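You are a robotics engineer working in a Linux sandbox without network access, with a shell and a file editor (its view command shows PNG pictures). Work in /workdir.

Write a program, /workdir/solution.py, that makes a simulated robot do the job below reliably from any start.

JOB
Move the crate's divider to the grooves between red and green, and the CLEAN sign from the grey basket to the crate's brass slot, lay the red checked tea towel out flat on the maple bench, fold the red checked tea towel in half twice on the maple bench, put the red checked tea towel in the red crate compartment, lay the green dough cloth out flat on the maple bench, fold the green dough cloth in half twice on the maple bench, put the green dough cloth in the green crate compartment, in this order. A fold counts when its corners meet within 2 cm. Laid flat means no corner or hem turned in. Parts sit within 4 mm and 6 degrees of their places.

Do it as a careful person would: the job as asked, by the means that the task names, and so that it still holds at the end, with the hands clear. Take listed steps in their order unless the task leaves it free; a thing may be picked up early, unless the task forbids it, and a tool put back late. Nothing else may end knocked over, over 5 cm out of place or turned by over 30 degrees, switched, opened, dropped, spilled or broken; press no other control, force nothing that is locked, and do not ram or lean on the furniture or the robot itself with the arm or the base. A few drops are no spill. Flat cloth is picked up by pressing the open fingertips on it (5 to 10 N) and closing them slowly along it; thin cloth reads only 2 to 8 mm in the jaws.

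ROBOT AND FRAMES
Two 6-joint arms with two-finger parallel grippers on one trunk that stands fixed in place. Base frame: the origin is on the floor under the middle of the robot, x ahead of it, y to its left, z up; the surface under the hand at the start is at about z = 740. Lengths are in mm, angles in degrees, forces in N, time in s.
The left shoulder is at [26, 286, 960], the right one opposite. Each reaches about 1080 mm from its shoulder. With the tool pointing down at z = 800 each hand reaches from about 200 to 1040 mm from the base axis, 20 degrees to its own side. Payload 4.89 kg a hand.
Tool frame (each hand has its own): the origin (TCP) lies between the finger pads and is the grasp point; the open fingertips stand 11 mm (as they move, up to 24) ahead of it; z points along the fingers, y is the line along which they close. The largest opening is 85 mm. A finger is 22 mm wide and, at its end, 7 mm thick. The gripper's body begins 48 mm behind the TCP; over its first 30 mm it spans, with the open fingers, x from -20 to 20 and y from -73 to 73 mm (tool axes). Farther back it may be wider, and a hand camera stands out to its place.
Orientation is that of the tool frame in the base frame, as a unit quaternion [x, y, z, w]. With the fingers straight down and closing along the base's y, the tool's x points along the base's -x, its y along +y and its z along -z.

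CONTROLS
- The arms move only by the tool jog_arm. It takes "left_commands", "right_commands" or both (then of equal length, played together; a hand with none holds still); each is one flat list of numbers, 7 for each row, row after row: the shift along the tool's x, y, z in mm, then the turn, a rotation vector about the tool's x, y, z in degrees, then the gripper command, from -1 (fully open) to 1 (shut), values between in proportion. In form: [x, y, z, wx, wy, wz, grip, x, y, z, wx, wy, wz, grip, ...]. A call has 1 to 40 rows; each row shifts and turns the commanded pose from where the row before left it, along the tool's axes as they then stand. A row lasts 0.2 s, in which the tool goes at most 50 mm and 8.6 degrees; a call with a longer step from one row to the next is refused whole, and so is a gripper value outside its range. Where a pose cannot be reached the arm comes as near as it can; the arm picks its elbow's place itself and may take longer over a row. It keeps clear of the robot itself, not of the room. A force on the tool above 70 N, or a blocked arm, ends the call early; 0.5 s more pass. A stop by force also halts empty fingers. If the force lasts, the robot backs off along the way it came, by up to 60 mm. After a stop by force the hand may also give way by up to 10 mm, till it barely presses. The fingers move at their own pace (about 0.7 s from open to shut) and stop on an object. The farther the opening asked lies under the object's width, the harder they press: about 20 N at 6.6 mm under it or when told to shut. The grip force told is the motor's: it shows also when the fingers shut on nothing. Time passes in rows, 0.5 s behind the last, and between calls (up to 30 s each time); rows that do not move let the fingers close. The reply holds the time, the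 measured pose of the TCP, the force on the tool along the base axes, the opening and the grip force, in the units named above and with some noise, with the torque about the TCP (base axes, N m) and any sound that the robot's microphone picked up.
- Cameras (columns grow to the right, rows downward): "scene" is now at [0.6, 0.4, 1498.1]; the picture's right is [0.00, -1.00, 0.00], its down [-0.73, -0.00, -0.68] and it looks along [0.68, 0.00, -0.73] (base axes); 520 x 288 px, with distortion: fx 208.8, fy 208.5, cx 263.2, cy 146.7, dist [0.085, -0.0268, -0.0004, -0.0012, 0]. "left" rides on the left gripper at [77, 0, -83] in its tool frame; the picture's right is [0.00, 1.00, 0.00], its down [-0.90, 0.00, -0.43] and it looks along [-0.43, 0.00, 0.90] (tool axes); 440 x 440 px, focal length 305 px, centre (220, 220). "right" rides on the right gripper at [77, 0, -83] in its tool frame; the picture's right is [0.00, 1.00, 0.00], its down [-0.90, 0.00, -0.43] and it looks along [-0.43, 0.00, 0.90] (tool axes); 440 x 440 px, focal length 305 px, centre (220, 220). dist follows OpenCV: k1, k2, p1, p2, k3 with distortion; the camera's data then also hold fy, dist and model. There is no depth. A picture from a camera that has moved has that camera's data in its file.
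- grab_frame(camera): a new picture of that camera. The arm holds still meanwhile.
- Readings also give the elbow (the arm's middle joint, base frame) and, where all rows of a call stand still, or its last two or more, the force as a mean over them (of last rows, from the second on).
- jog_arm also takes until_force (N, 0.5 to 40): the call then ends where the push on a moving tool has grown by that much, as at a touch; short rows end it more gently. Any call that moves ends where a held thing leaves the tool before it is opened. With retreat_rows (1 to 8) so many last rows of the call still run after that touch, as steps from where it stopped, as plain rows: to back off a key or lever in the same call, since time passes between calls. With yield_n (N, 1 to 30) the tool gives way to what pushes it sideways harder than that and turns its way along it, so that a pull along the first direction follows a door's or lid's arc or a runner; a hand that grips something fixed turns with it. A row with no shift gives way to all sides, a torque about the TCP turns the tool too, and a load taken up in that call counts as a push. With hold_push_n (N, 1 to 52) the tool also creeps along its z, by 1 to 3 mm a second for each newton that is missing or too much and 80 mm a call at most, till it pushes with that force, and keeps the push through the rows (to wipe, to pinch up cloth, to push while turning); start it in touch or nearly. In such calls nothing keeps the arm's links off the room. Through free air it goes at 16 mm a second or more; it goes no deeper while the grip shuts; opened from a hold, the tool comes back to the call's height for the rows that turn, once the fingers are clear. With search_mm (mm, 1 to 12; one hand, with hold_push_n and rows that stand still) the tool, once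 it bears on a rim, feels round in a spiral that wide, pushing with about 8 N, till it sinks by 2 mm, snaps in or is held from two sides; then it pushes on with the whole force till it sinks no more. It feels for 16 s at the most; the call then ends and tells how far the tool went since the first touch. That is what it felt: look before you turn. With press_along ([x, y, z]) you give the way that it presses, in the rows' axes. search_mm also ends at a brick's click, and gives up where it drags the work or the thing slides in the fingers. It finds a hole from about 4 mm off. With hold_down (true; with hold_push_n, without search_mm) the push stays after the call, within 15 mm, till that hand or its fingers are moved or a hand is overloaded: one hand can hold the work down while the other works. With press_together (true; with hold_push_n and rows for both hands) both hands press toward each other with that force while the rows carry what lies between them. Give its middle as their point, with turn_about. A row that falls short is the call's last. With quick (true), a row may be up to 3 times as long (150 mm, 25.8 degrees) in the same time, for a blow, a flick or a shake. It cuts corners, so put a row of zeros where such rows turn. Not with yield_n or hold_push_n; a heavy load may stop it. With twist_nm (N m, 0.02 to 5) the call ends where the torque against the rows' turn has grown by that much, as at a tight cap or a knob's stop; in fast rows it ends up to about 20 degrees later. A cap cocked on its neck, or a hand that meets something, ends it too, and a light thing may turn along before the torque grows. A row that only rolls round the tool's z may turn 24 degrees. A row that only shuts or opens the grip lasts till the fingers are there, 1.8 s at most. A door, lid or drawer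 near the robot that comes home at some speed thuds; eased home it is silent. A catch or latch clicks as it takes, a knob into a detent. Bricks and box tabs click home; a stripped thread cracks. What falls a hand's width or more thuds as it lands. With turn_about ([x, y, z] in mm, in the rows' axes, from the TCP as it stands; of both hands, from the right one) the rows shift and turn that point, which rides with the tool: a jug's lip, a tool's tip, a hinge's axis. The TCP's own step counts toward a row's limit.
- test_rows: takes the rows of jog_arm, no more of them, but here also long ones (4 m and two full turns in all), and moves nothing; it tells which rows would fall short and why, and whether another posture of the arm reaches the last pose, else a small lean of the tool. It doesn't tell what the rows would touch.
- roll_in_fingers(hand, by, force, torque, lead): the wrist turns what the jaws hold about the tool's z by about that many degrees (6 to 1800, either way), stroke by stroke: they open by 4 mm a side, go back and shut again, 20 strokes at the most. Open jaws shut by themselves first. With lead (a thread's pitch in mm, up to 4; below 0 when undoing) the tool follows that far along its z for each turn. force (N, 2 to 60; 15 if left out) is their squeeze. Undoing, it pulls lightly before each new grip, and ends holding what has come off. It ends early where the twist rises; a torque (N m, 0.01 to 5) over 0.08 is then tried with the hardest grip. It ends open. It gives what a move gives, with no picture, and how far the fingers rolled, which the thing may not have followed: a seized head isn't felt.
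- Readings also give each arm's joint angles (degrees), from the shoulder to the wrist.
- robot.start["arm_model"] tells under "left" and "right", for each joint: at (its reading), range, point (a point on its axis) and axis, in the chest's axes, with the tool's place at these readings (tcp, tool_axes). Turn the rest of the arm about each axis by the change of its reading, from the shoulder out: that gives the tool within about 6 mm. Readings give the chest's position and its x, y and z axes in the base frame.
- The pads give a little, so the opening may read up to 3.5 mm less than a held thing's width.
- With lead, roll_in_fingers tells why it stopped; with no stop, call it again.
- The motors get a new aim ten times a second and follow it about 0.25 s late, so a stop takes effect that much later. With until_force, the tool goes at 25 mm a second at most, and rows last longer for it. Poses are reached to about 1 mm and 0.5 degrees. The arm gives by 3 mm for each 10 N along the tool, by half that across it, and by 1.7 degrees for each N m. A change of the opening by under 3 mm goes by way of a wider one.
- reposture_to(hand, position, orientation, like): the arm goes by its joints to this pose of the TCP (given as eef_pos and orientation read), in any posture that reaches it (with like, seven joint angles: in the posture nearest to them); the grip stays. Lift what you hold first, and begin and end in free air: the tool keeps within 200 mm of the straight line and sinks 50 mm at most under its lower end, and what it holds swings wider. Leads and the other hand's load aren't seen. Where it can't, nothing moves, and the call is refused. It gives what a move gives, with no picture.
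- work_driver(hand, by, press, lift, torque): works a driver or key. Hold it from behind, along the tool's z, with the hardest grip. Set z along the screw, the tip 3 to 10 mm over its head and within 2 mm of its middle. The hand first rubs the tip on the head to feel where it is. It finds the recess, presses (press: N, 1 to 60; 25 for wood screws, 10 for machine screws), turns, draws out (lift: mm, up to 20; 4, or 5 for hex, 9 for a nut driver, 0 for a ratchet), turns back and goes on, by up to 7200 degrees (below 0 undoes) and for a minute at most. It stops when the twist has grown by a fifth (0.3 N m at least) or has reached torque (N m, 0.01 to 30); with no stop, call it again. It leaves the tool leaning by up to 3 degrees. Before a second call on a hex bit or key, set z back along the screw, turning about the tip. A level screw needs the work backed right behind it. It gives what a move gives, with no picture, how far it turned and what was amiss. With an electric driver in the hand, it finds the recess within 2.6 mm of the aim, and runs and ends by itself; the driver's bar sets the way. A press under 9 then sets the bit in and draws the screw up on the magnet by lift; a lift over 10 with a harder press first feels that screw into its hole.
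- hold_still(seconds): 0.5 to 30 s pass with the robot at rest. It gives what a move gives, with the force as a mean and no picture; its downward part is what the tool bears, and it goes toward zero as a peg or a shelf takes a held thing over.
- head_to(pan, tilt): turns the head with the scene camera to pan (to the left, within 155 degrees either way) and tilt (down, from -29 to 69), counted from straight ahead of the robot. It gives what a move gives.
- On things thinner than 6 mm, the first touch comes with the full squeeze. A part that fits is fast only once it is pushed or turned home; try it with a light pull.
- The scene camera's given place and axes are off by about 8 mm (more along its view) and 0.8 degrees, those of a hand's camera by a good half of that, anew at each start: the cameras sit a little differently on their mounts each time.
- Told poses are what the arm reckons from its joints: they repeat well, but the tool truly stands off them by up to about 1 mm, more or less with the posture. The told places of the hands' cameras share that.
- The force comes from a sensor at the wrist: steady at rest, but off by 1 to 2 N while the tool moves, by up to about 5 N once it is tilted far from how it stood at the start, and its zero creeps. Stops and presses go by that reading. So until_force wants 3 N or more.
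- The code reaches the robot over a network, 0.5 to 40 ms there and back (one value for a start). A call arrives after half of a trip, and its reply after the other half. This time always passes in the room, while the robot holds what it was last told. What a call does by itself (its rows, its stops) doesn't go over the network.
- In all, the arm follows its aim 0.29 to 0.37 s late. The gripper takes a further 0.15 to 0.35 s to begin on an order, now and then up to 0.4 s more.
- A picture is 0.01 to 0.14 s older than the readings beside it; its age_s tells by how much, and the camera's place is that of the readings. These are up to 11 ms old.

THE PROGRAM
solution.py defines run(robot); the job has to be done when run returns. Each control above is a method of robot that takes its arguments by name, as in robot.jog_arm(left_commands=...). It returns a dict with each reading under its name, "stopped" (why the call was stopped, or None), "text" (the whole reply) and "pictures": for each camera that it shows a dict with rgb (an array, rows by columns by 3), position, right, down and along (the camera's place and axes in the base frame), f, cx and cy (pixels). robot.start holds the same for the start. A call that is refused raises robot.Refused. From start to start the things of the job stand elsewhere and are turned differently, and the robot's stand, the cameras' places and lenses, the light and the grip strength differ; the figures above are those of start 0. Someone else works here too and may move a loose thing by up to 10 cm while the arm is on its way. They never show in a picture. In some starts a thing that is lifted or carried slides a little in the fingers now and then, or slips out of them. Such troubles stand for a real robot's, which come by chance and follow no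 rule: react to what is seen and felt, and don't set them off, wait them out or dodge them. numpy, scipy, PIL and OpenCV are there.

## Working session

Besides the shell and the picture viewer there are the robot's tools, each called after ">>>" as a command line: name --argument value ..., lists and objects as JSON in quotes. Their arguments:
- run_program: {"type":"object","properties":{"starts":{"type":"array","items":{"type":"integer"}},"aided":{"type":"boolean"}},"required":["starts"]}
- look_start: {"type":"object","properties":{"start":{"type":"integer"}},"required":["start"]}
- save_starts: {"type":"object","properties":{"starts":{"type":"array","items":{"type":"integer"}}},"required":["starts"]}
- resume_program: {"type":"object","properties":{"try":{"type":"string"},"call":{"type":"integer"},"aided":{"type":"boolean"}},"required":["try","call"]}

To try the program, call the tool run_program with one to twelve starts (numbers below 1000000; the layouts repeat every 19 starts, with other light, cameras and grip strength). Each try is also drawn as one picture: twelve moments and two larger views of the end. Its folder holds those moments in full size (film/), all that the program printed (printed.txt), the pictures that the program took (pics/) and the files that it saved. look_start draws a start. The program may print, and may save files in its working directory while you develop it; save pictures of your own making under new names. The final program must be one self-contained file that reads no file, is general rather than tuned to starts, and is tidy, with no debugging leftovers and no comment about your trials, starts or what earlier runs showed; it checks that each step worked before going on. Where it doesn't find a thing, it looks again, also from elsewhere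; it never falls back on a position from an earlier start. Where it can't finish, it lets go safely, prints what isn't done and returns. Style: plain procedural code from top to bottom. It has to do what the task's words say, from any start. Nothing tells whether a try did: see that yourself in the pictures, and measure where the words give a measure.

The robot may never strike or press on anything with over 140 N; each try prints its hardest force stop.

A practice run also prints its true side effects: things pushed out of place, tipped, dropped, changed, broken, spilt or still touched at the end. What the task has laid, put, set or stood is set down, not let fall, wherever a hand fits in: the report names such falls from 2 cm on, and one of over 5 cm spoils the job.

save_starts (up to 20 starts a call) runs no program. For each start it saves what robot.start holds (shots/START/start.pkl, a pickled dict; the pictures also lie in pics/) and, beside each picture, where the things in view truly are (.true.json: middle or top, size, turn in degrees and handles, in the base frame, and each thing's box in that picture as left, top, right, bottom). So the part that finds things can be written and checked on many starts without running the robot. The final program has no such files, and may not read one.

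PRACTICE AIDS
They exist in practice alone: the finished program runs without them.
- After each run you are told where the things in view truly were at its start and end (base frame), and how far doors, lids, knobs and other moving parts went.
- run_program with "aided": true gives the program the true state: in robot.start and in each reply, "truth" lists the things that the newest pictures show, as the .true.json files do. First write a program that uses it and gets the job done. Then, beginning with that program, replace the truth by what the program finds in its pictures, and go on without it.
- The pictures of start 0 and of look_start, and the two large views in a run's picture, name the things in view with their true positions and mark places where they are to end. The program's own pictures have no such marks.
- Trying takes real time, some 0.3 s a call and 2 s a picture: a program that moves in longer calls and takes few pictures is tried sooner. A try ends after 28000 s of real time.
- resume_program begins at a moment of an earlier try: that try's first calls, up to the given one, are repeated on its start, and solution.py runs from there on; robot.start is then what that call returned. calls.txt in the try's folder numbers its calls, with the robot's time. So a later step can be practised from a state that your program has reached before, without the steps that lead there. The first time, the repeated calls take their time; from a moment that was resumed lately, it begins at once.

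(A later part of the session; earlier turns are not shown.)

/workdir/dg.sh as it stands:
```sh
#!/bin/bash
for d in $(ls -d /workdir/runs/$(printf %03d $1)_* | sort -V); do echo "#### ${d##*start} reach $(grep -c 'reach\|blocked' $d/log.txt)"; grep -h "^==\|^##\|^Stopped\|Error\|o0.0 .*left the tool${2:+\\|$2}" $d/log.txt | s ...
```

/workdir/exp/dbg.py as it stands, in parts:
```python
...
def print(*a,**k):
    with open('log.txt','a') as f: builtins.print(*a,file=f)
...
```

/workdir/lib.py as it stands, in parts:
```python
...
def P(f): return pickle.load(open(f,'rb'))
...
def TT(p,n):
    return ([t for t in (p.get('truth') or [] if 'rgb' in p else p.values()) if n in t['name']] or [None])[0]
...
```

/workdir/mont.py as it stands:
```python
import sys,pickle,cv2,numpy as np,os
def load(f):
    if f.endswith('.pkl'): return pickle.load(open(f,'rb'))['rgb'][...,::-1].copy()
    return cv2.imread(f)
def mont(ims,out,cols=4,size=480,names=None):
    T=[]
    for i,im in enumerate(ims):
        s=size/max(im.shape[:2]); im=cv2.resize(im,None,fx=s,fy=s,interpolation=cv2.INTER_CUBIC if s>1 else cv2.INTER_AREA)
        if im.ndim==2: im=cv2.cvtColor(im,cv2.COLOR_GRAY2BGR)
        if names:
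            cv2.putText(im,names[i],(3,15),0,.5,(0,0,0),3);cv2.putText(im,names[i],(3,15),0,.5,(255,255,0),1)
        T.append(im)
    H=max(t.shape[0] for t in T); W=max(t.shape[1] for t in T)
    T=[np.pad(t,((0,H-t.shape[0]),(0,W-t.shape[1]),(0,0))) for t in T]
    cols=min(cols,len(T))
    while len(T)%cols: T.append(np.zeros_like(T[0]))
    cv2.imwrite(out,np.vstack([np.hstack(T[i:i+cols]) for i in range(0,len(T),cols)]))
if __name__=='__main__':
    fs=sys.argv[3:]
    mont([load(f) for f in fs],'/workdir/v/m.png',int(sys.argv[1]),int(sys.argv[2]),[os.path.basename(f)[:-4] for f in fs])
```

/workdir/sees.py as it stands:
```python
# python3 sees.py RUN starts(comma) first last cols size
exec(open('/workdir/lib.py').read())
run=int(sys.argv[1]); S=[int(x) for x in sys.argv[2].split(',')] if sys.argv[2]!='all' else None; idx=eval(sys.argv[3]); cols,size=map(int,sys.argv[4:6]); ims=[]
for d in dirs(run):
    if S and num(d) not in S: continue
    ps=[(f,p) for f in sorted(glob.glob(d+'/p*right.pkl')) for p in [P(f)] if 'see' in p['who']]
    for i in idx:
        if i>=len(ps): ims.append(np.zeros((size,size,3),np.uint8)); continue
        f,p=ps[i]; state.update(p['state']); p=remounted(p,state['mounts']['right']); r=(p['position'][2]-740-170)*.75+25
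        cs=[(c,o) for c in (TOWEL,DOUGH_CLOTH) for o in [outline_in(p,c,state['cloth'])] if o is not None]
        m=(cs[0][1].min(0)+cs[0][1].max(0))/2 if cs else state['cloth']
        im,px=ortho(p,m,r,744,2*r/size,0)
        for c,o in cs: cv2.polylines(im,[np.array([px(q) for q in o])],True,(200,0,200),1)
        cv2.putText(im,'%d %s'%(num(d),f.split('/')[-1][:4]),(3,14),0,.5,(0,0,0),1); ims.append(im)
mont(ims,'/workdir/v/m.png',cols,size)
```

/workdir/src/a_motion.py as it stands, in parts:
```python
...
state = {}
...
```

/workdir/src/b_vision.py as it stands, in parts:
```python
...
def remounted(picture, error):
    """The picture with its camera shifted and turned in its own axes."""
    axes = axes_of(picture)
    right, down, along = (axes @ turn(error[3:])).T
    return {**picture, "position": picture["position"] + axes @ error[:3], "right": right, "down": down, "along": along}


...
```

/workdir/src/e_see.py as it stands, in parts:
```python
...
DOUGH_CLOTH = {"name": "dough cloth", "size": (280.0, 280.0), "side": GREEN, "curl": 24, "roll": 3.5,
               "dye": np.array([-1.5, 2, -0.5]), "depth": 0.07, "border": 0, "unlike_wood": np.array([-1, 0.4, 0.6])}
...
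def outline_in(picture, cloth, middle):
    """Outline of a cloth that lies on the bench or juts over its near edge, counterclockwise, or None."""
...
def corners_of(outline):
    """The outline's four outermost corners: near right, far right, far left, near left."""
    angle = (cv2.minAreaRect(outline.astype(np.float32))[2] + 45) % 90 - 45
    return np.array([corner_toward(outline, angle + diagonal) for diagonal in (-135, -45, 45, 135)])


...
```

>>> run_program --starts '[0,19,38,57,76,95,114,133,152,171,190,209]' --aided true

```text
start 0: the program ran to its end; ended at 305 s after 159 calls; force stops 0; side effects: none; picture: runs/056_start0/film.png
truly, at the start (base frame, mm): linen crate middle [734.0, -473.0, 765.0], turned 109.0 degrees; crate divider middle [576.0, -529.0, 779.0], turned 109.0 degrees; clean sign middle [436.0, 289.0, 781.0], turned -86.0 degrees; red checked tea towel middle [717.0, 308.0, 759.0], its own corners [[808.0, 422.0, 746.0], [613.0, 412.0, 768.0], [653.0, 195.0, 747.0], [811.0, 207.0, 749.0]], 32% lying open; maple bench top [810.0, -10.0, 740.0], turned 90.0 degrees; red crate compartment top [641.0, -506.0, 746.0], turned 109.0 degrees; green dough cloth middle [545.0, 298.0, 758.0], its own corners [[617.0, 385.0, 767.0], [445.0, 386.0, 753.0], [459.0, 193.0, 745.0], [645.0, 208.0, 745.0]], 45% lying open; green crate compartment top [827.0, -440.0, 746.0], turned 109.0 degrees; grey wash basket middle [629.0, 302.0, 767.0], turned -86.0 degrees
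truly, at the end (base frame, mm): linen crate middle [655.0, -445.0, 765.0], turned 97.0 degrees; clean sign middle [421.0, 341.0, 781.0], turned -90.0 degrees; maple bench top [810.0, -10.0, 740.0], turned 90.0 degrees; green dough cloth middle [621.0, -24.0, 752.0], its own corners [[520.0, -100.0, 741.0], [732.0, 47.0, 741.0], [722.0, 46.0, 751.0], [544.0, -128.0, 746.0]], 36% lying open; grey wash basket middle [614.0, 340.0, 767.0], turned -90.0 degrees

start 19: the program ran to its end; ended at 394 s after 165 calls; force stops 0; side effects: none; picture: runs/056_start19/film.png
truly, at the start (base frame, mm): linen crate middle [734.0, -473.0, 765.0], turned 109.0 degrees; crate divider middle [576.0, -529.0, 779.0], turned 109.0 degrees; clean sign middle [436.0, 289.0, 781.0], turned -86.0 degrees; red checked tea towel middle [717.0, 308.0, 759.0], its own corners [[808.0, 422.0, 746.0], [613.0, 412.0, 768.0], [653.0, 195.0, 747.0], [811.0, 207.0, 749.0]], 32% lying open; maple bench top [810.0, -10.0, 740.0], turned 90.0 degrees; red crate compartment top [641.0, -506.0, 746.0], turned 109.0 degrees; green dough cloth middle [545.0, 298.0, 758.0], its own corners [[617.0, 385.0, 767.0], [445.0, 386.0, 753.0], [459.0, 193.0, 745.0], [645.0, 208.0, 745.0]], 45% lying open; green crate compartment top [827.0, -440.0, 746.0], turned 109.0 degrees; grey wash basket middle [629.0, 302.0, 767.0], turned -86.0 degrees
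truly, at the end (base frame, mm): linen crate middle [653.0, -443.0, 765.0], turned 94.0 degrees; crate divider middle [486.0, -457.0, 779.0], turned 94.0 degrees; clean sign middle [425.0, 339.0, 781.0], turned -90.0 degrees; red checked tea towel middle [653.0, -433.0, 782.0], its own corners [[642.0, -438.0, 759.0], [583.0, -430.0, 753.0], [659.0, -509.0, 757.0], [710.0, -455.0, 747.0]], 13% lying open; maple bench top [810.0, -10.0, 740.0], turned 90.0 degrees; green dough cloth middle [583.0, -53.0, 745.0], its own corners [[660.0, -118.0, 743.0], [652.0, -119.0, 744.0], [665.0, -101.0, 748.0], [651.0, -101.0, 748.0]], 27% lying open; grey wash basket middle [618.0, 339.0, 767.0], turned -90.0 degrees

start 38: the program ran to its end; ended at 325 s after 118 calls; force stops 0; side effects: none; picture: runs/056_start38/film.png
truly, at the start (base frame, mm): linen crate middle [734.0, -473.0, 765.0], turned 109.0 degrees; crate divider middle [576.0, -529.0, 779.0], turned 109.0 degrees; clean sign middle [436.0, 289.0, 781.0], turned -86.0 degrees; red checked tea towel middle [717.0, 308.0, 759.0], its own corners [[808.0, 422.0, 746.0], [613.0, 412.0, 768.0], [653.0, 195.0, 747.0], [811.0, 207.0, 749.0]], 32% lying open; maple bench top [810.0, -10.0, 740.0], turned 90.0 degrees; red crate compartment top [641.0, -506.0, 746.0], turned 109.0 degrees; green dough cloth middle [545.0, 298.0, 758.0], its own corners [[617.0, 385.0, 767.0], [445.0, 386.0, 753.0], [459.0, 193.0, 745.0], [645.0, 208.0, 745.0]], 45% lying open; grey wash basket middle [629.0, 302.0, 767.0], turned -86.0 degrees
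truly, at the end (base frame, mm): linen crate middle [660.0, -449.0, 765.0], turned 96.0 degrees; crate divider middle [494.0, -467.0, 779.0], turned 96.0 degrees; clean sign middle [420.0, 341.0, 781.0], turned -91.0 degrees; red checked tea towel middle [654.0, -444.0, 766.0], its own corners [[682.0, -513.0, 747.0], [625.0, -438.0, 747.0], [647.0, -471.0, 764.0], [729.0, -469.0, 760.0]], 19% lying open; maple bench top [810.0, -10.0, 740.0], turned 90.0 degrees; red crate compartment top [562.0, -459.0, 746.0], turned 96.0 degrees; green dough cloth middle [671.0, -52.0, 750.0], its own corners [[641.0, -7.0, 741.0], [483.0, -55.0, 741.0], [737.0, -55.0, 748.0], [728.0, -55.0, 741.0]], 58% lying open; grey wash basket middle [613.0, 339.0, 767.0], turned -91.0 degrees

start 57: the program ran to its end; ended at 402 s after 153 calls; force stops 0; side effects: none; picture: runs/056_start57/film.png
truly, at the start (base frame, mm): linen crate middle [734.0, -473.0, 765.0], turned 109.0 degrees; crate divider middle [576.0, -529.0, 779.0], turned 109.0 degrees; clean sign middle [436.0, 289.0, 781.0], turned -86.0 degrees; red checked tea towel middle [717.0, 308.0, 759.0], its own corners [[808.0, 422.0, 746.0], [613.0, 412.0, 768.0], [653.0, 195.0, 747.0], [811.0, 207.0, 749.0]], 32% lying open; maple bench top [810.0, -10.0, 740.0], turned 90.0 degrees; red crate compartment top [641.0, -506.0, 746.0], turned 109.0 degrees; green dough cloth middle [545.0, 298.0, 758.0], its own corners [[617.0, 385.0, 767.0], [445.0, 386.0, 753.0], [459.0, 193.0, 745.0], [645.0, 208.0, 745.0]], 45% lying open; green crate compartment top [827.0, -440.0, 746.0], turned 109.0 degrees; grey wash basket middle [629.0, 302.0, 767.0], turned -86.0 degrees
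truly, at the end (base frame, mm): linen crate middle [645.0, -442.0, 765.0], turned 91.0 degrees; crate divider middle [477.0, -447.0, 779.0], turned 91.0 degrees; clean sign middle [421.0, 340.0, 781.0], turned -90.0 degrees; red checked tea towel middle [641.0, -421.0, 771.0], its own corners [[658.0, -469.0, 747.0], [579.0, -406.0, 747.0], [624.0, -504.0, 747.0], [630.0, -409.0, 801.0]], 17% lying open; maple bench top [810.0, -10.0, 740.0], turned 90.0 degrees; green dough cloth middle [592.0, -38.0, 745.0], its own corners [[654.0, -108.0, 742.0], [644.0, -101.0, 741.0], [658.0, -105.0, 748.0], [651.0, -114.0, 753.0]], 28% lying open; grey wash basket middle [614.0, 340.0, 767.0], turned -90.0 degrees

start 76: the program ran to its end; ended at 372 s after 135 calls; force stops 0; side effects: none; picture: runs/056_start76/film.png
truly, at the start (base frame, mm): linen crate middle [734.0, -473.0, 765.0], turned 109.0 degrees; crate divider middle [576.0, -529.0, 779.0], turned 109.0 degrees; clean sign middle [436.0, 289.0, 781.0], turned -86.0 degrees; red checked tea towel middle [717.0, 308.0, 759.0], its own corners [[808.0, 422.0, 746.0], [613.0, 412.0, 768.0], [653.0, 195.0, 747.0], [811.0, 207.0, 749.0]], 32% lying open; maple bench top [810.0, -10.0, 740.0], turned 90.0 degrees; red crate compartment top [641.0, -506.0, 746.0], turned 109.0 degrees; green dough cloth middle [545.0, 298.0, 758.0], its own corners [[617.0, 385.0, 767.0], [445.0, 386.0, 753.0], [459.0, 193.0, 745.0], [645.0, 208.0, 745.0]], 45% lying open; green crate compartment top [827.0, -440.0, 746.0], turned 109.0 degrees; grey wash basket middle [629.0, 302.0, 767.0], turned -86.0 degrees
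truly, at the end (base frame, mm): linen crate middle [651.0, -444.0, 765.0], turned 98.0 degrees; crate divider middle [485.0, -467.0, 779.0], turned 98.0 degrees; clean sign middle [414.0, 349.0, 781.0], turned -90.0 degrees; red checked tea towel middle [690.0, -458.0, 775.0], its own corners [[681.0, -384.0, 747.0], [702.0, -461.0, 747.0], [631.0, -452.0, 747.0], [612.0, -418.0, 747.0]], 15% lying open; maple bench top [810.0, -10.0, 740.0], turned 90.0 degrees; red crate compartment top [553.0, -458.0, 746.0], turned 98.0 degrees; green dough cloth middle [520.0, 5.0, 746.0], its own corners [[615.0, 98.0, 747.0], [509.0, 73.0, 741.0], [449.0, -174.0, 752.0], [612.0, -20.0, 741.0]], 58% lying open; green crate compartment top [750.0, -431.0, 746.0], turned 98.0 degrees; grey wash basket middle [607.0, 349.0, 767.0], turned -90.0 degrees

start 95: the program ran to its end; ended at 238 s after 99 calls; force stops 0; side effects: none; picture: runs/056_start95/film.png
truly, at the start (base frame, mm): linen crate middle [734.0, -473.0, 765.0], turned 109.0 degrees; crate divider middle [576.0, -529.0, 779.0], turned 109.0 degrees; clean sign middle [436.0, 290.0, 781.0], turned -86.0 degrees; red checked tea towel middle [717.0, 308.0, 759.0], its own corners [[808.0, 423.0, 746.0], [613.0, 412.0, 768.0], [653.0, 195.0, 747.0], [811.0, 207.0, 749.0]], 32% lying open; maple bench top [810.0, -10.0, 740.0], turned 90.0 degrees; red crate compartment top [641.0, -506.0, 746.0], turned 109.0 degrees; green dough cloth middle [545.0, 298.0, 758.0], its own corners [[617.0, 385.0, 767.0], [445.0, 386.0, 753.0], [459.0, 193.0, 745.0], [645.0, 208.0, 745.0]], 45% lying open; green crate compartment top [828.0, -440.0, 746.0], turned 109.0 degrees; grey wash basket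 middle [629.0, 302.0, 767.0], turned -86.0 degrees
truly, at the end (base frame, mm): linen crate middle [655.0, -442.0, 765.0], turned 91.0 degrees; crate divider middle [487.0, -446.0, 779.0], turned 91.0 degrees; clean sign middle [435.0, 328.0, 781.0], turned -90.0 degrees; red checked tea towel middle [645.0, -447.0, 766.0], its own corners [[651.0, -429.0, 747.0], [618.0, -419.0, 747.0], [670.0, -544.0, 750.0], [652.0, -449.0, 766.0]], 21% lying open; maple bench top [810.0, -10.0, 740.0], turned 90.0 degrees; red crate compartment top [557.0, -444.0, 746.0], turned 91.0 degrees; green dough cloth middle [578.0, -57.0, 746.0], its own corners [[640.0, -127.0, 741.0], [638.0, -116.0, 750.0], [648.0, -121.0, 743.0], [639.0, -123.0, 743.0]], 27% lying open; grey wash basket middle [628.0, 329.0, 767.0], turned -90.0 degrees

start 114: the program ran to its end; ended at 285 s after 114 calls; force stops 0; side effects: none; picture: runs/056_start114/film.png
truly, at the start (base frame, mm): linen crate middle [734.0, -473.0, 765.0], turned 109.0 degrees; crate divider middle [576.0, -529.0, 779.0], turned 109.0 degrees; clean sign middle [436.0, 290.0, 781.0], turned -86.0 degrees; red checked tea towel middle [717.0, 308.0, 759.0], its own corners [[808.0, 423.0, 746.0], [613.0, 412.0, 768.0], [653.0, 195.0, 747.0], [811.0, 207.0, 749.0]], 32% lying open; maple bench top [810.0, -10.0, 740.0], turned 90.0 degrees; red crate compartment top [641.0, -506.0, 746.0], turned 109.0 degrees; green dough cloth middle [545.0, 298.0, 758.0], its own corners [[617.0, 385.0, 767.0], [445.0, 386.0, 753.0], [459.0, 193.0, 745.0], [645.0, 208.0, 745.0]], 45% lying open; green crate compartment top [828.0, -440.0, 746.0], turned 109.0 degrees; grey wash basket middle [629.0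, 302.0, 767.0], turned -86.0 degrees
truly, at the end (base frame, mm): linen crate middle [622.0, -440.0, 765.0], turned 91.0 degrees; crate divider middle [455.0, -444.0, 779.0], turned 91.0 degrees; clean sign middle [402.0, 361.0, 781.0], turned -90.0 degrees; red checked tea towel middle [643.0, -443.0, 770.0], its own corners [[609.0, -448.0, 747.0], [652.0, -403.0, 748.0], [575.0, -511.0, 747.0], [597.0, -472.0, 749.0]], 19% lying open; maple bench top [810.0, -10.0, 740.0], turned 90.0 degrees; red crate compartment top [524.0, -442.0, 746.0], turned 91.0 degrees; green dough cloth middle [503.0, -39.0, 742.0], its own corners [[648.0, -102.0, 741.0], [644.0, -103.0, 744.0], [368.0, -102.0, 735.0], [369.0, -100.0, 733.0]], 53% lying open; grey wash basket middle [595.0, 361.0, 767.0], turned -90.0 degrees

start 133: the program ran to its end; ended at 266 s after 159 calls; force stops 0; side effects: none; picture: runs/056_start133/film.png
truly, at the start (base frame, mm): linen crate middle [734.0, -473.0, 765.0], turned 109.0 degrees; crate divider middle [576.0, -529.0, 779.0], turned 109.0 degrees; clean sign middle [436.0, 289.0, 781.0], turned -86.0 degrees; red checked tea towel middle [717.0, 308.0, 759.0], its own corners [[808.0, 422.0, 746.0], [613.0, 412.0, 768.0], [653.0, 195.0, 747.0], [811.0, 207.0, 749.0]], 32% lying open; maple bench top [810.0, -10.0, 740.0], turned 90.0 degrees; red crate compartment top [641.0, -506.0, 746.0], turned 109.0 degrees; green dough cloth middle [545.0, 298.0, 758.0], its own corners [[617.0, 385.0, 767.0], [445.0, 386.0, 753.0], [459.0, 193.0, 745.0], [645.0, 208.0, 745.0]], 45% lying open; green crate compartment top [827.0, -440.0, 746.0], turned 109.0 degrees; grey wash basket middle [629.0, 302.0, 767.0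], turned -86.0 degrees
truly, at the end (base frame, mm): linen crate middle [646.0, -441.0, 765.0], turned 91.0 degrees; crate divider middle [478.0, -445.0, 779.0], turned 91.0 degrees; clean sign middle [423.0, 339.0, 781.0], turned -90.0 degrees; maple bench top [810.0, -10.0, 740.0], turned 90.0 degrees; green dough cloth middle [588.0, -25.0, 754.0], its own corners [[711.0, 56.0, 759.0], [496.0, -80.0, 741.0], [490.0, -133.0, 741.0], [707.0, 29.0, 753.0]], 27% lying open; grey wash basket middle [616.0, 339.0, 767.0], turned -90.0 degrees

start 152: the program ran to its end; ended at 270 s after 113 calls; force stops 0; side effects: none; picture: runs/056_start152/film.png
truly, at the start (base frame, mm): linen crate middle [734.0, -473.0, 765.0], turned 109.0 degrees; crate divider middle [576.0, -529.0, 779.0], turned 109.0 degrees; clean sign middle [436.0, 289.0, 781.0], turned -86.0 degrees; red checked tea towel middle [717.0, 308.0, 759.0], its own corners [[808.0, 422.0, 746.0], [613.0, 412.0, 768.0], [653.0, 195.0, 747.0], [811.0, 207.0, 749.0]], 32% lying open; maple bench top [810.0, -10.0, 740.0], turned 90.0 degrees; red crate compartment top [641.0, -506.0, 746.0], turned 109.0 degrees; green dough cloth middle [545.0, 298.0, 758.0], its own corners [[617.0, 385.0, 767.0], [445.0, 386.0, 753.0], [459.0, 193.0, 745.0], [645.0, 208.0, 745.0]], 45% lying open; green crate compartment top [827.0, -440.0, 746.0], turned 109.0 degrees; grey wash basket middle [629.0, 302.0, 767.0], turned -86.0 degrees
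truly, at the end (base frame, mm): linen crate middle [664.0, -449.0, 765.0], turned 97.0 degrees; crate divider middle [498.0, -471.0, 779.0], turned 97.0 degrees; clean sign middle [419.0, 340.0, 781.0], turned -90.0 degrees; red checked tea towel middle [700.0, -450.0, 770.0], its own corners [[642.0, -462.0, 747.0], [658.0, -371.0, 747.0], [627.0, -488.0, 747.0], [688.0, -433.0, 776.0]], 18% lying open; maple bench top [810.0, -10.0, 740.0], turned 90.0 degrees; green dough cloth middle [587.0, -46.0, 745.0], its own corners [[648.0, -115.0, 741.0], [650.0, -112.0, 751.0], [649.0, -114.0, 749.0], [652.0, -108.0, 742.0]], 27% lying open; grey wash basket middle [612.0, 340.0, 767.0], turned -90.0 degrees

start 171: the program ran to its end; ended at 278 s after 157 calls; force stops 0; side effects: none; picture: runs/056_start171/film.png
truly, at the start (base frame, mm): linen crate middle [734.0, -473.0, 765.0], turned 109.0 degrees; crate divider middle [576.0, -529.0, 779.0], turned 109.0 degrees; clean sign middle [436.0, 290.0, 781.0], turned -86.0 degrees; red checked tea towel middle [717.0, 308.0, 759.0], its own corners [[808.0, 423.0, 746.0], [613.0, 412.0, 768.0], [653.0, 195.0, 747.0], [811.0, 207.0, 749.0]], 32% lying open; maple bench top [810.0, -10.0, 740.0], turned 90.0 degrees; red crate compartment top [641.0, -506.0, 746.0], turned 109.0 degrees; green dough cloth middle [545.0, 298.0, 758.0], its own corners [[617.0, 385.0, 767.0], [445.0, 386.0, 753.0], [459.0, 193.0, 745.0], [645.0, 208.0, 745.0]], 45% lying open; green crate compartment top [828.0, -440.0, 746.0], turned 109.0 degrees; grey wash basket middle [629.0, 302.0, 767.0], turned -86.0 degrees
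truly, at the end (base frame, mm): linen crate middle [631.0, -440.0, 765.0], turned 91.0 degrees; crate divider middle [463.0, -444.0, 779.0], turned 91.0 degrees; clean sign middle [412.0, 348.0, 781.0], turned -90.0 degrees; red checked tea towel middle [655.0, -439.0, 774.0], its own corners [[643.0, -434.0, 747.0], [606.0, -428.0, 747.0], [623.0, -489.0, 754.0], [634.0, -482.0, 747.0]], 17% lying open; maple bench top [810.0, -10.0, 740.0], turned 90.0 degrees; green dough cloth middle [562.0, -15.0, 754.0], its own corners [[455.0, -101.0, 755.0], [665.0, 53.0, 741.0], [690.0, 32.0, 741.0], [474.0, -124.0, 753.0]], 30% lying open; grey wash basket middle [605.0, 349.0, 767.0], turned -90.0 degrees

start 190: the program ran to its end; ended at 330 s after 131 calls; force stops 0; side effects: none; picture: runs/056_start190/film.png
truly, at the start (base frame, mm): linen crate middle [734.0, -473.0, 765.0], turned 109.0 degrees; crate divider middle [576.0, -529.0, 779.0], turned 109.0 degrees; clean sign middle [436.0, 290.0, 781.0], turned -86.0 degrees; red checked tea towel middle [717.0, 308.0, 759.0], its own corners [[808.0, 423.0, 746.0], [613.0, 412.0, 768.0], [653.0, 195.0, 747.0], [811.0, 207.0, 749.0]], 32% lying open; maple bench top [810.0, -10.0, 740.0], turned 90.0 degrees; red crate compartment top [641.0, -506.0, 746.0], turned 109.0 degrees; green dough cloth middle [545.0, 298.0, 758.0], its own corners [[617.0, 385.0, 767.0], [445.0, 386.0, 753.0], [459.0, 193.0, 745.0], [645.0, 208.0, 745.0]], 45% lying open; green crate compartment top [828.0, -440.0, 746.0], turned 109.0 degrees; grey wash basket middle [629.0, 302.0, 767.0], turned -86.0 degrees
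truly, at the end (base frame, mm): linen crate middle [637.0, -442.0, 765.0], turned 92.0 degrees; crate divider middle [470.0, -447.0, 779.0], turned 92.0 degrees; clean sign middle [414.0, 351.0, 781.0], turned -90.0 degrees; red checked tea towel middle [648.0, -451.0, 777.0], its own corners [[670.0, -486.0, 747.0], [604.0, -441.0, 748.0], [599.0, -475.0, 755.0], [704.0, -478.0, 779.0]], 15% lying open; maple bench top [810.0, -10.0, 740.0], turned 90.0 degrees; green dough cloth middle [589.0, -40.0, 745.0], its own corners [[651.0, -113.0, 743.0], [644.0, -105.0, 741.0], [652.0, -108.0, 746.0], [651.0, -112.0, 745.0]], 27% lying open; grey wash basket middle [607.0, 350.0, 767.0], turned -90.0 degrees

start 209: the program ran to its end; ended at 268 s after 106 calls; force stops 0; side effects: none; picture: runs/056_start209/film.png
truly, at the start (base frame, mm): linen crate middle [734.0, -473.0, 765.0], turned 109.0 degrees; crate divider middle [576.0, -529.0, 779.0], turned 109.0 degrees; clean sign middle [436.0, 289.0, 781.0], turned -86.0 degrees; red checked tea towel middle [717.0, 308.0, 759.0], its own corners [[808.0, 422.0, 746.0], [613.0, 412.0, 768.0], [653.0, 195.0, 747.0], [811.0, 207.0, 749.0]], 32% lying open; maple bench top [810.0, -10.0, 740.0], turned 90.0 degrees; red crate compartment top [641.0, -506.0, 746.0], turned 109.0 degrees; green dough cloth middle [545.0, 298.0, 758.0], its own corners [[617.0, 385.0, 767.0], [445.0, 386.0, 753.0], [459.0, 193.0, 745.0], [645.0, 208.0, 745.0]], 45% lying open; green crate compartment top [827.0, -440.0, 746.0], turned 109.0 degrees; grey wash basket middle [629.0, 302.0, 767.0], turned -86.0 degrees
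truly, at the end (base frame, mm): linen crate middle [627.0, -442.0, 765.0], turned 92.0 degrees; crate divider middle [460.0, -446.0, 779.0], turned 92.0 degrees; clean sign middle [406.0, 350.0, 781.0], turned -90.0 degrees; red checked tea towel middle [647.0, -446.0, 767.0], its own corners [[616.0, -496.0, 747.0], [647.0, -395.0, 747.0], [586.0, -482.0, 747.0], [606.0, -414.0, 747.0]], 22% lying open; maple bench top [810.0, -10.0, 740.0], turned 90.0 degrees; red crate compartment top [529.0, -444.0, 746.0], turned 92.0 degrees; green dough cloth middle [575.0, -46.0, 746.0], its own corners [[649.0, -88.0, 747.0], [615.0, -119.0, 747.0], [635.0, -126.0, 744.0], [633.0, -125.0, 741.0]], 31% lying open; grey wash basket middle [599.0, 350.0, 767.0], turned -90.0 degrees
```

```bash
cd /workdir; ./dg.sh 56 | sed 's/ dou #[0-9]*//; s/.inset.: 45, //'
```

```text
#### 0 reach 55
VAR {'facing': 180, 'flip': 90}
  #48 jog 4r 7s l [601.4, 411.2, 807.0] o2.4 r [607.3, 251.2, 804.3] o0.0 row 4 (right hand): LEFT
flat 81/22x 100/8
F1 280 139 283 135 far(-5,8,-1) near(-7,-1,-2)
  op [2.4, 2.4]
TOO MANY 36/52 36/52x 36/52x 36/52x 36/52x
## CRASH Traceback (most recent call last):
    if len(D.get('lays',[]))>n: print('== TOO MANY',*D['lays']); raise RuntimeError('cap')
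RuntimeError: cap
#### 19 reach 27
VAR {'facing': 0, 'flip': 90}
flat 92/20 100/11
F1 276 138 277 139 far(3,16,-5) near(-1,5,-1)
  op [2.5, 3.2]
flat 42/29 42/29x 42/29x 53/31 100/7
F1 283 137 285 141 far(11,4,-2) near(4,8,-1)
F2 141 152 136 143 far(8,1,-1) near(-14,0,0) tb(2,18,4) S 23
#### 38 reach 0
VAR {'facing': 0, 'flip': 90}
  #80 jog 5r 7s l [490.0, 81.2, 1064.4] o0.0 r [490.0, -169.7, 1064.0] o2.4 row 5 (left hand): LEFT
TOO MANY 88/22 47/32 47/34x 68/34 72/22 57/31
## CRASH Traceback (most recent call last):
    if len(D.get('lays',[]))>n: print('== TOO MANY',*D['lays']); raise RuntimeError('cap')
RuntimeError: cap
#### 57 reach 16
VAR {'facing': 180, 'flip': 90}
flat 82/19 100/13
F1 285 141 288 135 far(-6,8,-1) near(-11,5,-6)
  op [2.7, 2.7]
flat 43/28 43/28x 66/15 94/17 100/6
F1 286 136 285 138 far(-6,8,-2) near(-8,9,0)
F2 142 135 146 142 far(-10,7,-1) near(7,9,-5) tb(6,-5,9) S 19
#### 76 reach 16
VAR {'facing': 0, 'flip': 90}
flat 97/17 96/18 100/10
F1 273 135 282 139 far(15,-3,2) near(-4,9,-2)
  op [2.2, 2.2]
TOO MANY 37/40 37/40x 48/26 65/23 57/23
## CRASH Traceback (most recent call last):
    if len(D.get('lays',[]))>n: print('== TOO MANY',*D['lays']); raise RuntimeError('cap')
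RuntimeError: cap
#### 95 reach 0
VAR {'facing': 0, 'flip': 90}
flat 90/21 97/17 99/8
F1 276 138 282 139 far(1,-8,-1) near(-2,9,-1)
F2 141 141 138 142 far(1,-4,-2) near(-10,5,7) tb(4,6,4) S 14
#### 114 reach 0
VAR {'facing': 180, 'flip': -90}
flat 84/19 100/21
F1 280 141 285 133 far(-4,10,-1) near(-16,-3,-19)
  op [2.4, 2.4]
flat 91/27 100/7
F1 279 135 283 138 far(3,2,-3) near(-1,7,-1)
## watch jut_out AttributeError("'NoneType' object has no attribute 'round'")
F2 False far(4,1,-3) near(1,2,-2) tb(-278,2,-8) S 280
#### 133 reach 64
VAR {'facing': 0, 'flip': -90}
flat 92/30 100/9
F1 277 135 279 140 far(5,-1,-1) near(-1,5,-1)
  op [2.4, 2.4]
TOO MANY 27/54 27/54x 27/54x 27/54x 27/54x
## CRASH Traceback (most recent call last):
    if len(D.get('lays',[]))>n: print('== TOO MANY',*D['lays']); raise RuntimeError('cap')
RuntimeError: cap
#### 152 reach 0
VAR {'facing': 0, 'flip': -90}
flat 85/30 85/24 100/11
F1 279 138 280 136 far(-4,-7,0) near(-7,4,-1)
F2 139 138 132 144 far(-4,-7,-1) near(1,2,2) tb(0,-2,8) S 11
#### 171 reach 63
VAR {'facing': 180, 'flip': -90}
flat 84/25 100/13
F1 281 139 286 136 far(-4,12,-1) near(-13,4,-13)
  op [2.3, 2.3]
TOO MANY 30/38 30/38x 30/38x 30/38x 30/38x
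## CRASH Traceback (most recent call last):
    if len(D.get('lays',[]))>n: print('== TOO MANY',*D['lays']); raise RuntimeError('cap')
RuntimeError: cap
#### 190 reach 0
VAR {'facing': 0, 'flip': -90}
flat 79/33 90/28 100/9
F1 279 135 279 139 far(3,1,-1) near(3,10,-1)
  op [2.4, 2.4]
flat 89/25 100/7
F1 285 139 282 136 far(-8,6,-2) near(-7,6,0)
F2 141 139 128 145 far(-7,8,-2) near(1,4,1) tb(4,-1,4) S 11
#### 209 reach 0
VAR {'facing': 0, 'flip': -90}
flat 90/25 95/14 100/9
F1 265 142 282 132 far(15,39,5) near(11,7,-1)
F2 136 156 132 159 far(16,37,6) near(-20,7,3) tb(-16,-16,2) S 46
```

```bash
cd /workdir && for s in 0 171; do grep -A9 "op \[" runs/056_start$s/log.txt | sed -E 's/ F\[[^]]*\]//g; s/ g[0-9.]+//g' | cut -c1-200; done; grep -A8 "F1 dou" runs/056_start114/log.txt | tail -5 | cut -c1-200; python3 sees.py 56 0,171,114 "[2,3,4,-3,-2,-1]" 6 250
```

```text
==   op [2.4, 2.4]
  #82 jog 18r 9s t=221 l [494.7, -77.7, 1010.7] o2.4 r [694.0, 18.2, 1011.3] o2.4 stopped in row 9 (left hand): the arm was blocked (arm near the other  ['stops so far']
  #83 jog 26r 6s t=222 l [534.4, -88.3, 1015.3] o2.4 r [711.1, 28.3, 1017.2] o2.4  ['left hand out of reach, approached as far as the a', 'stops so far']
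  #84 jog 12r 4s t=223 l [537.2, -97.1, 992.0] o2.4 r [704.3, 30.4, 1007.5] o2.4  ['right hand out of reach, approached as far as the ', 'stops so far']
  #85 jog 11r 4s t=224 l [537.3, -103.6, 971.9] o2.4 r [697.2, 32.5, 998.3] o2.4  ['right hand out of reach, approached as far as the ', 'stops so far']
  #86 jog 10r 4s t=225 l [537.0, -109.6, 950.9] o2.4 r [693.0, 33.6, 992.5] o2.4  ['right hand out of reach, approached as far as the ', 'stops so far']
  #88 jog 15r 2s t=228 l [536.9, -98.4, 953.2] o85.2 r [691.5, 27.2, 1002.2] o85.2  ['left hand out of reach, approached as far as the a', 'stops so far']
  #90 jog 15r 1s t=229 l [536.9, -98.4, 953.1] o85.2 r [691.4, 27.2, 1002.1] o85.2 stopped in row 1 (left hand): the arm was blocked (arm near the other  ['left hand out of reach, approached as far as
  #92 jog 15r 1s t=230 l [536.9, -98.5, 953.1] o85.2 r [691.4, 27.2, 1002.1] o85.2 stopped in row 1 (left hand): the arm was blocked (arm near the other  ['left hand out of reach, approached as far as
  #94 jog 15r 1s t=231 l [536.9, -98.5, 953.1] o85.2 r [691.4, 27.2, 1002.1] o85.2 stopped in row 1 (left hand): the arm was blocked (arm near the other  ['left hand out of reach, approached as far as
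==   op [2.3, 2.3]
  #74 jog 18r 9s t=194 l [493.5, -78.6, 1018.9] o2.3 r [689.2, 27.0, 1018.4] o2.3 stopped in row 9 (left hand): the arm was blocked (arm near the other  ['stops so far']
  #75 jog 26r 5s t=196 l [478.6, -89.2, 1022.2] o2.3 r [645.8, 34.8, 1022.1] o2.3  ['left hand out of reach, approached as far as the a', 'right hand out of reach, approached as far as the ', 'stops s
  #76 jog 12r 5s t=196 l [478.2, -89.3, 1022.3] o2.3 r [645.8, 34.7, 1022.1] o2.3 stopped in row 1 (left hand): the arm was blocked (arm near the other  ['left hand out of reach, approached as far as 
  #78 jog 14r 2s t=200 l [480.3, -79.3, 1022.0] o85.3 r [647.6, 26.5, 1031.9] o85.3  ['left hand out of reach, approached as far as the a', 'stops so far']
  #80 jog 13r 1s t=201 l [480.3, -79.2, 1021.9] o85.3 r [647.6, 26.5, 1031.8] o85.3 stopped in row 1 (left hand): the arm was blocked (arm near the other  ['left hand out of reach, approached as far a
  #82 jog 13r 2s t=202 l [480.3, -79.3, 1022.0] o85.3 r [647.6, 26.5, 1031.8] o85.3 stopped in row 1 (left hand): the arm was blocked (arm near the other  ['left hand out of reach, approached as far a
  #84 jog 13r 2s t=202 l [480.3, -79.2, 1022.0] o85.3 r [647.7, 26.5, 1031.8] o85.3 stopped in row 1 (left hand): the arm was blocked (arm near the other  ['left hand out of reach, approached as far a
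  #86 jog 12r 2s t=204 r [647.6, 26.5, 1031.8] o46.4  ['right hand out of reach, approached as far as the ', 'stops so far']
  #87 jog 17r 5s t=208 r [647.5, 27.1, 990.4] o23.1  ['right hand out of reach, approached as far as the ', 'stops so far']
== flat dou #86 t=228 91/27 100/7
== F1 dou #96 t=250 279 135 283 138 far(3,2,-3) near(-1,7,-1)
  #101 jog 11r 3s t=260 l [559.1, 325.5, 1020.5] F[-0.8, 0.7, 0.4] o85.0 g0.1 r [405.9, -34.6, 795.0] F[-1.1, 0.1, 0.4] o85.0 g0.1 stopped in row 3 (right hand): the held thing left the tool; the comm
## watch jut_out AttributeError("'NoneType' object has no attribute 'round'")
== F2 dou #114 t=285 False far(4,1,-3) near(1,2,-2) tb(-278,2,-8) S 280
```

View /workdir/v/m.png

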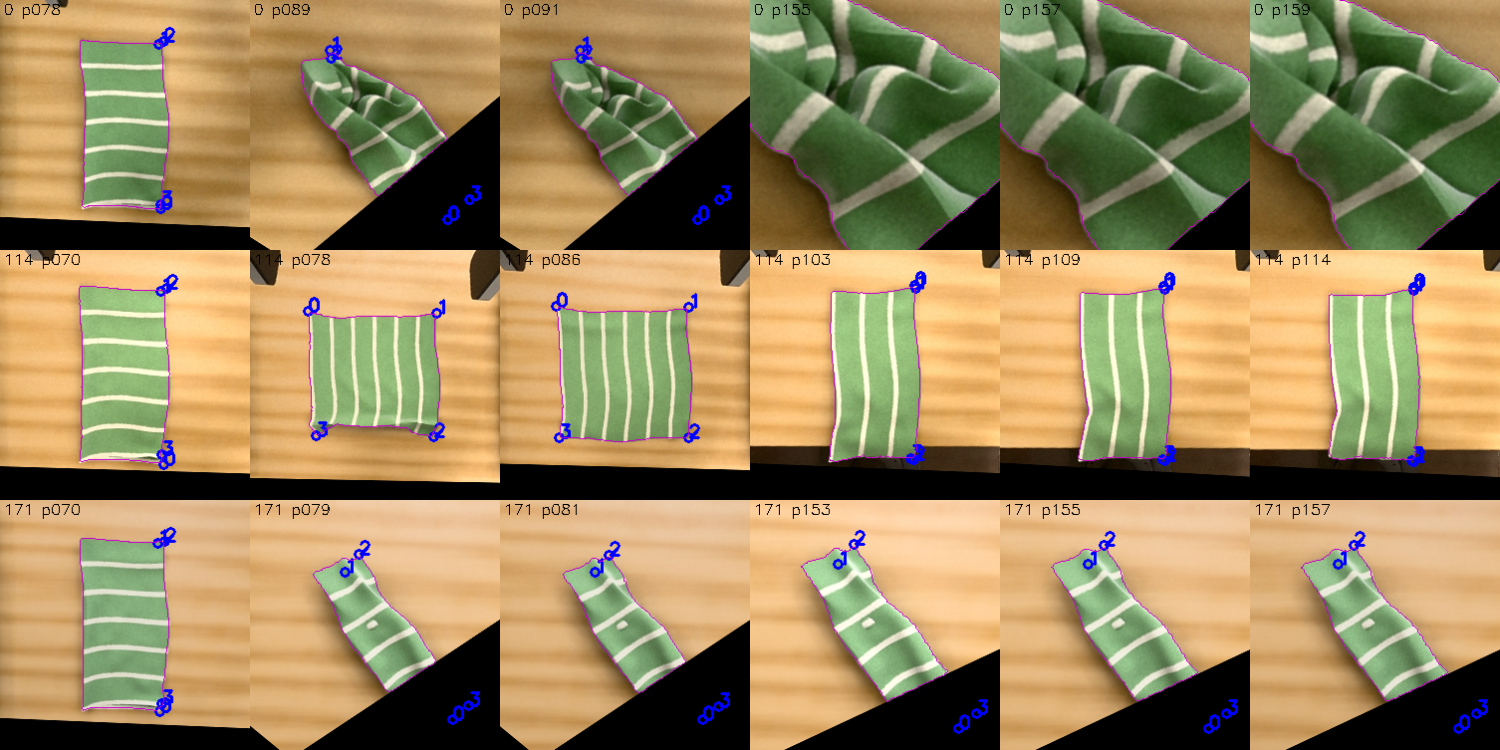

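```bash
cd /workdir && python3 - <<'E'
exec(open('/workdir/lib.py').read())
for n in (96,103,109,114):
    p=P('runs/056_start114/p%03d_right.pkl'%n); state.update(p['state']); p=remounted(p,state['mounts']['right'])
    o=outline_in(p,DOUGH_CLOTH,state['cloth']); print(corners_of(o).round().tolist(),state['bench'],TT(p,'dough')['own_corners'])
E
cat > f1c.py <<'E'
import re,glob,sys,numpy as np
R=[]
for run in sys.argv[1:]:
  for f in glob.glob('/workdir/runs/0%s_*/log.txt'%run):
    L=open(f).read().split('\n')
    for i,l in enumerate(L):
        m=re.match(r'== F1 (\w+) #\d+ t=\d+ (\d+ \d+ \d+ \d+) far\((.*)\) near\((.*)\)',l)
        if m:
            a,b=(np.array(eval(m[k])) for k in(3,4)); n=[x for x in L[i+1:] if x.startswith(('== F','== flat'))][:1]
            R.append((m[1],round(max(np.hypot(*a[:2]),np.hypot(*b[:2]))),m[2],n[0].split()[-1] if n and 'F2' in n[0] else '-'))
for k in('dou','tea'): print(k,' | '.join('%d: %s S%s'%r[1:] for r in sorted(R) if r[0]==k))
E
python3 f1c.py 50 51 54 55 56
```

```text
[[454.0, -49.0], [733.0, -43.0], [725.0, 91.0], [441.0, 89.0]] [ 385.7 -687.3] [[734.0, -43.0, 741.0], [731.0, -45.0, 744.0], [453.0, -48.0, 742.0], [452.0, -41.0, 741.0]]
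[[369.0, -105.0], [645.0, -102.0], [638.0, 33.0], [362.0, 38.0]] [ 385.7 -687.3] [[648.0, -102.0, 741.0], [643.0, -104.0, 745.0], [366.0, -101.0, 736.0], [367.0, -96.0, 733.0]]
[[369.0, -106.0], [645.0, -102.0], [638.0, 33.0], [366.0, 37.0]] [ 385.7 -687.3] [[648.0, -102.0, 741.0], [644.0, -103.0, 744.0], [367.0, -103.0, 736.0], [368.0, -99.0, 733.0]]
[[371.0, -105.0], [645.0, -101.0], [638.0, 34.0], [372.0, 34.0]] [ 385.7 -687.3] [[648.0, -102.0, 741.0], [644.0, -103.0, 744.0], [368.0, -102.0, 735.0], [369.0, -100.0, 733.0]]
dou 5: 277 135 279 140 S- | 7: 279 135 283 138 S280 | 8: 279 138 280 136 S11 | 8: 280 139 282 135 S12 | 9: 276 138 282 139 S14 | 9: 279 139 279 130 S29 | 9: 280 139 283 135 S- | 10: 279 135 279 139 S- | 10: 283 142 285 135 S12 | 10: 285 139 282 136 S11 | 11: 282 141 285 138 S13 | 12: 280 139 282 136 S15 | 12: 283 137 285 141 S23 | 12: 285 141 288 135 S- | 12: 286 136 285 138 S19 | 13: 280 139 286 137 S15 | 13: 282 139 285 135 S15 | 13: 283 139 286 136 S26 | 14: 279 139 285 135 S10 | 14: 279 139 285 136 S12 | 14: 280 139 280 130 S16 | 14: 280 141 285 136 S24 | 14: 281 139 286 136 S- | 14: 282 139 286 136 S20 | 15: 273 135 282 139 S- | 15: 285 139 285 136 S48 | 16: 276 138 277 139 S- | 16: 280 141 285 133 S- | 16: 282 139 283 133 S15 | 17: 282 139 283 132 S29 | 17: 283 139 286 135 S14 | 17: 283 141 286 133 S17 | 20: 283 139 285 133 S18 | 21: 273 138 288 141 S33 | 21: 291 131 279 130 S16 | 22: 267 140 275 122 S28 | 22: 292 132 281 131 S15 | 24: 288 133 278 136 S25 | 26: 282 139 286 132 S18 | 27: 276 138 286 142 S45 | 33: 296 126 284 121 S124 | 34: 291 124 283 130 S19 | 35: 301 126 283 111 S115 | 38: 275 139 281 149 S46 | 42: 265 142 282 132 S46 | 70: 277 125 279 137 S80
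tea 5: 298 207 300 207 S10 | 5: 300 207 297 210 S239 | 5: 303 208 301 208 S11 | 6: 295 208 300 209 S14 | 6: 297 208 301 210 S296 | 6: 298 207 300 210 S9 | 7: 300 208 303 211 S9 | 7: 301 207 303 210 S9 | 8: 295 207 300 212 S11 | 8: 297 205 298 208 S293 | 8: 297 208 303 210 S10 | 8: 298 207 301 209 S8 | 8: 298 208 301 210 S11 | 8: 300 207 300 210 S13 | 8: 301 207 298 208 S6 | 8: 304 207 295 211 S153 | 9: 297 207 301 210 S14 | 9: 298 205 303 210 S13 | 9: 298 207 301 211 S11 | 9: 306 207 298 208 S10 | 11: 298 208 298 210 S251 | 11: 301 207 298 207 S12 | 13: 294 210 300 210 S31 | 13: 301 208 298 208 S13 | 16: 295 208 301 210 S14 | 17: 295 207 303 212 S11 | 19: 297 205 298 208 S33 | 25: 301 208 298 207 S25
```

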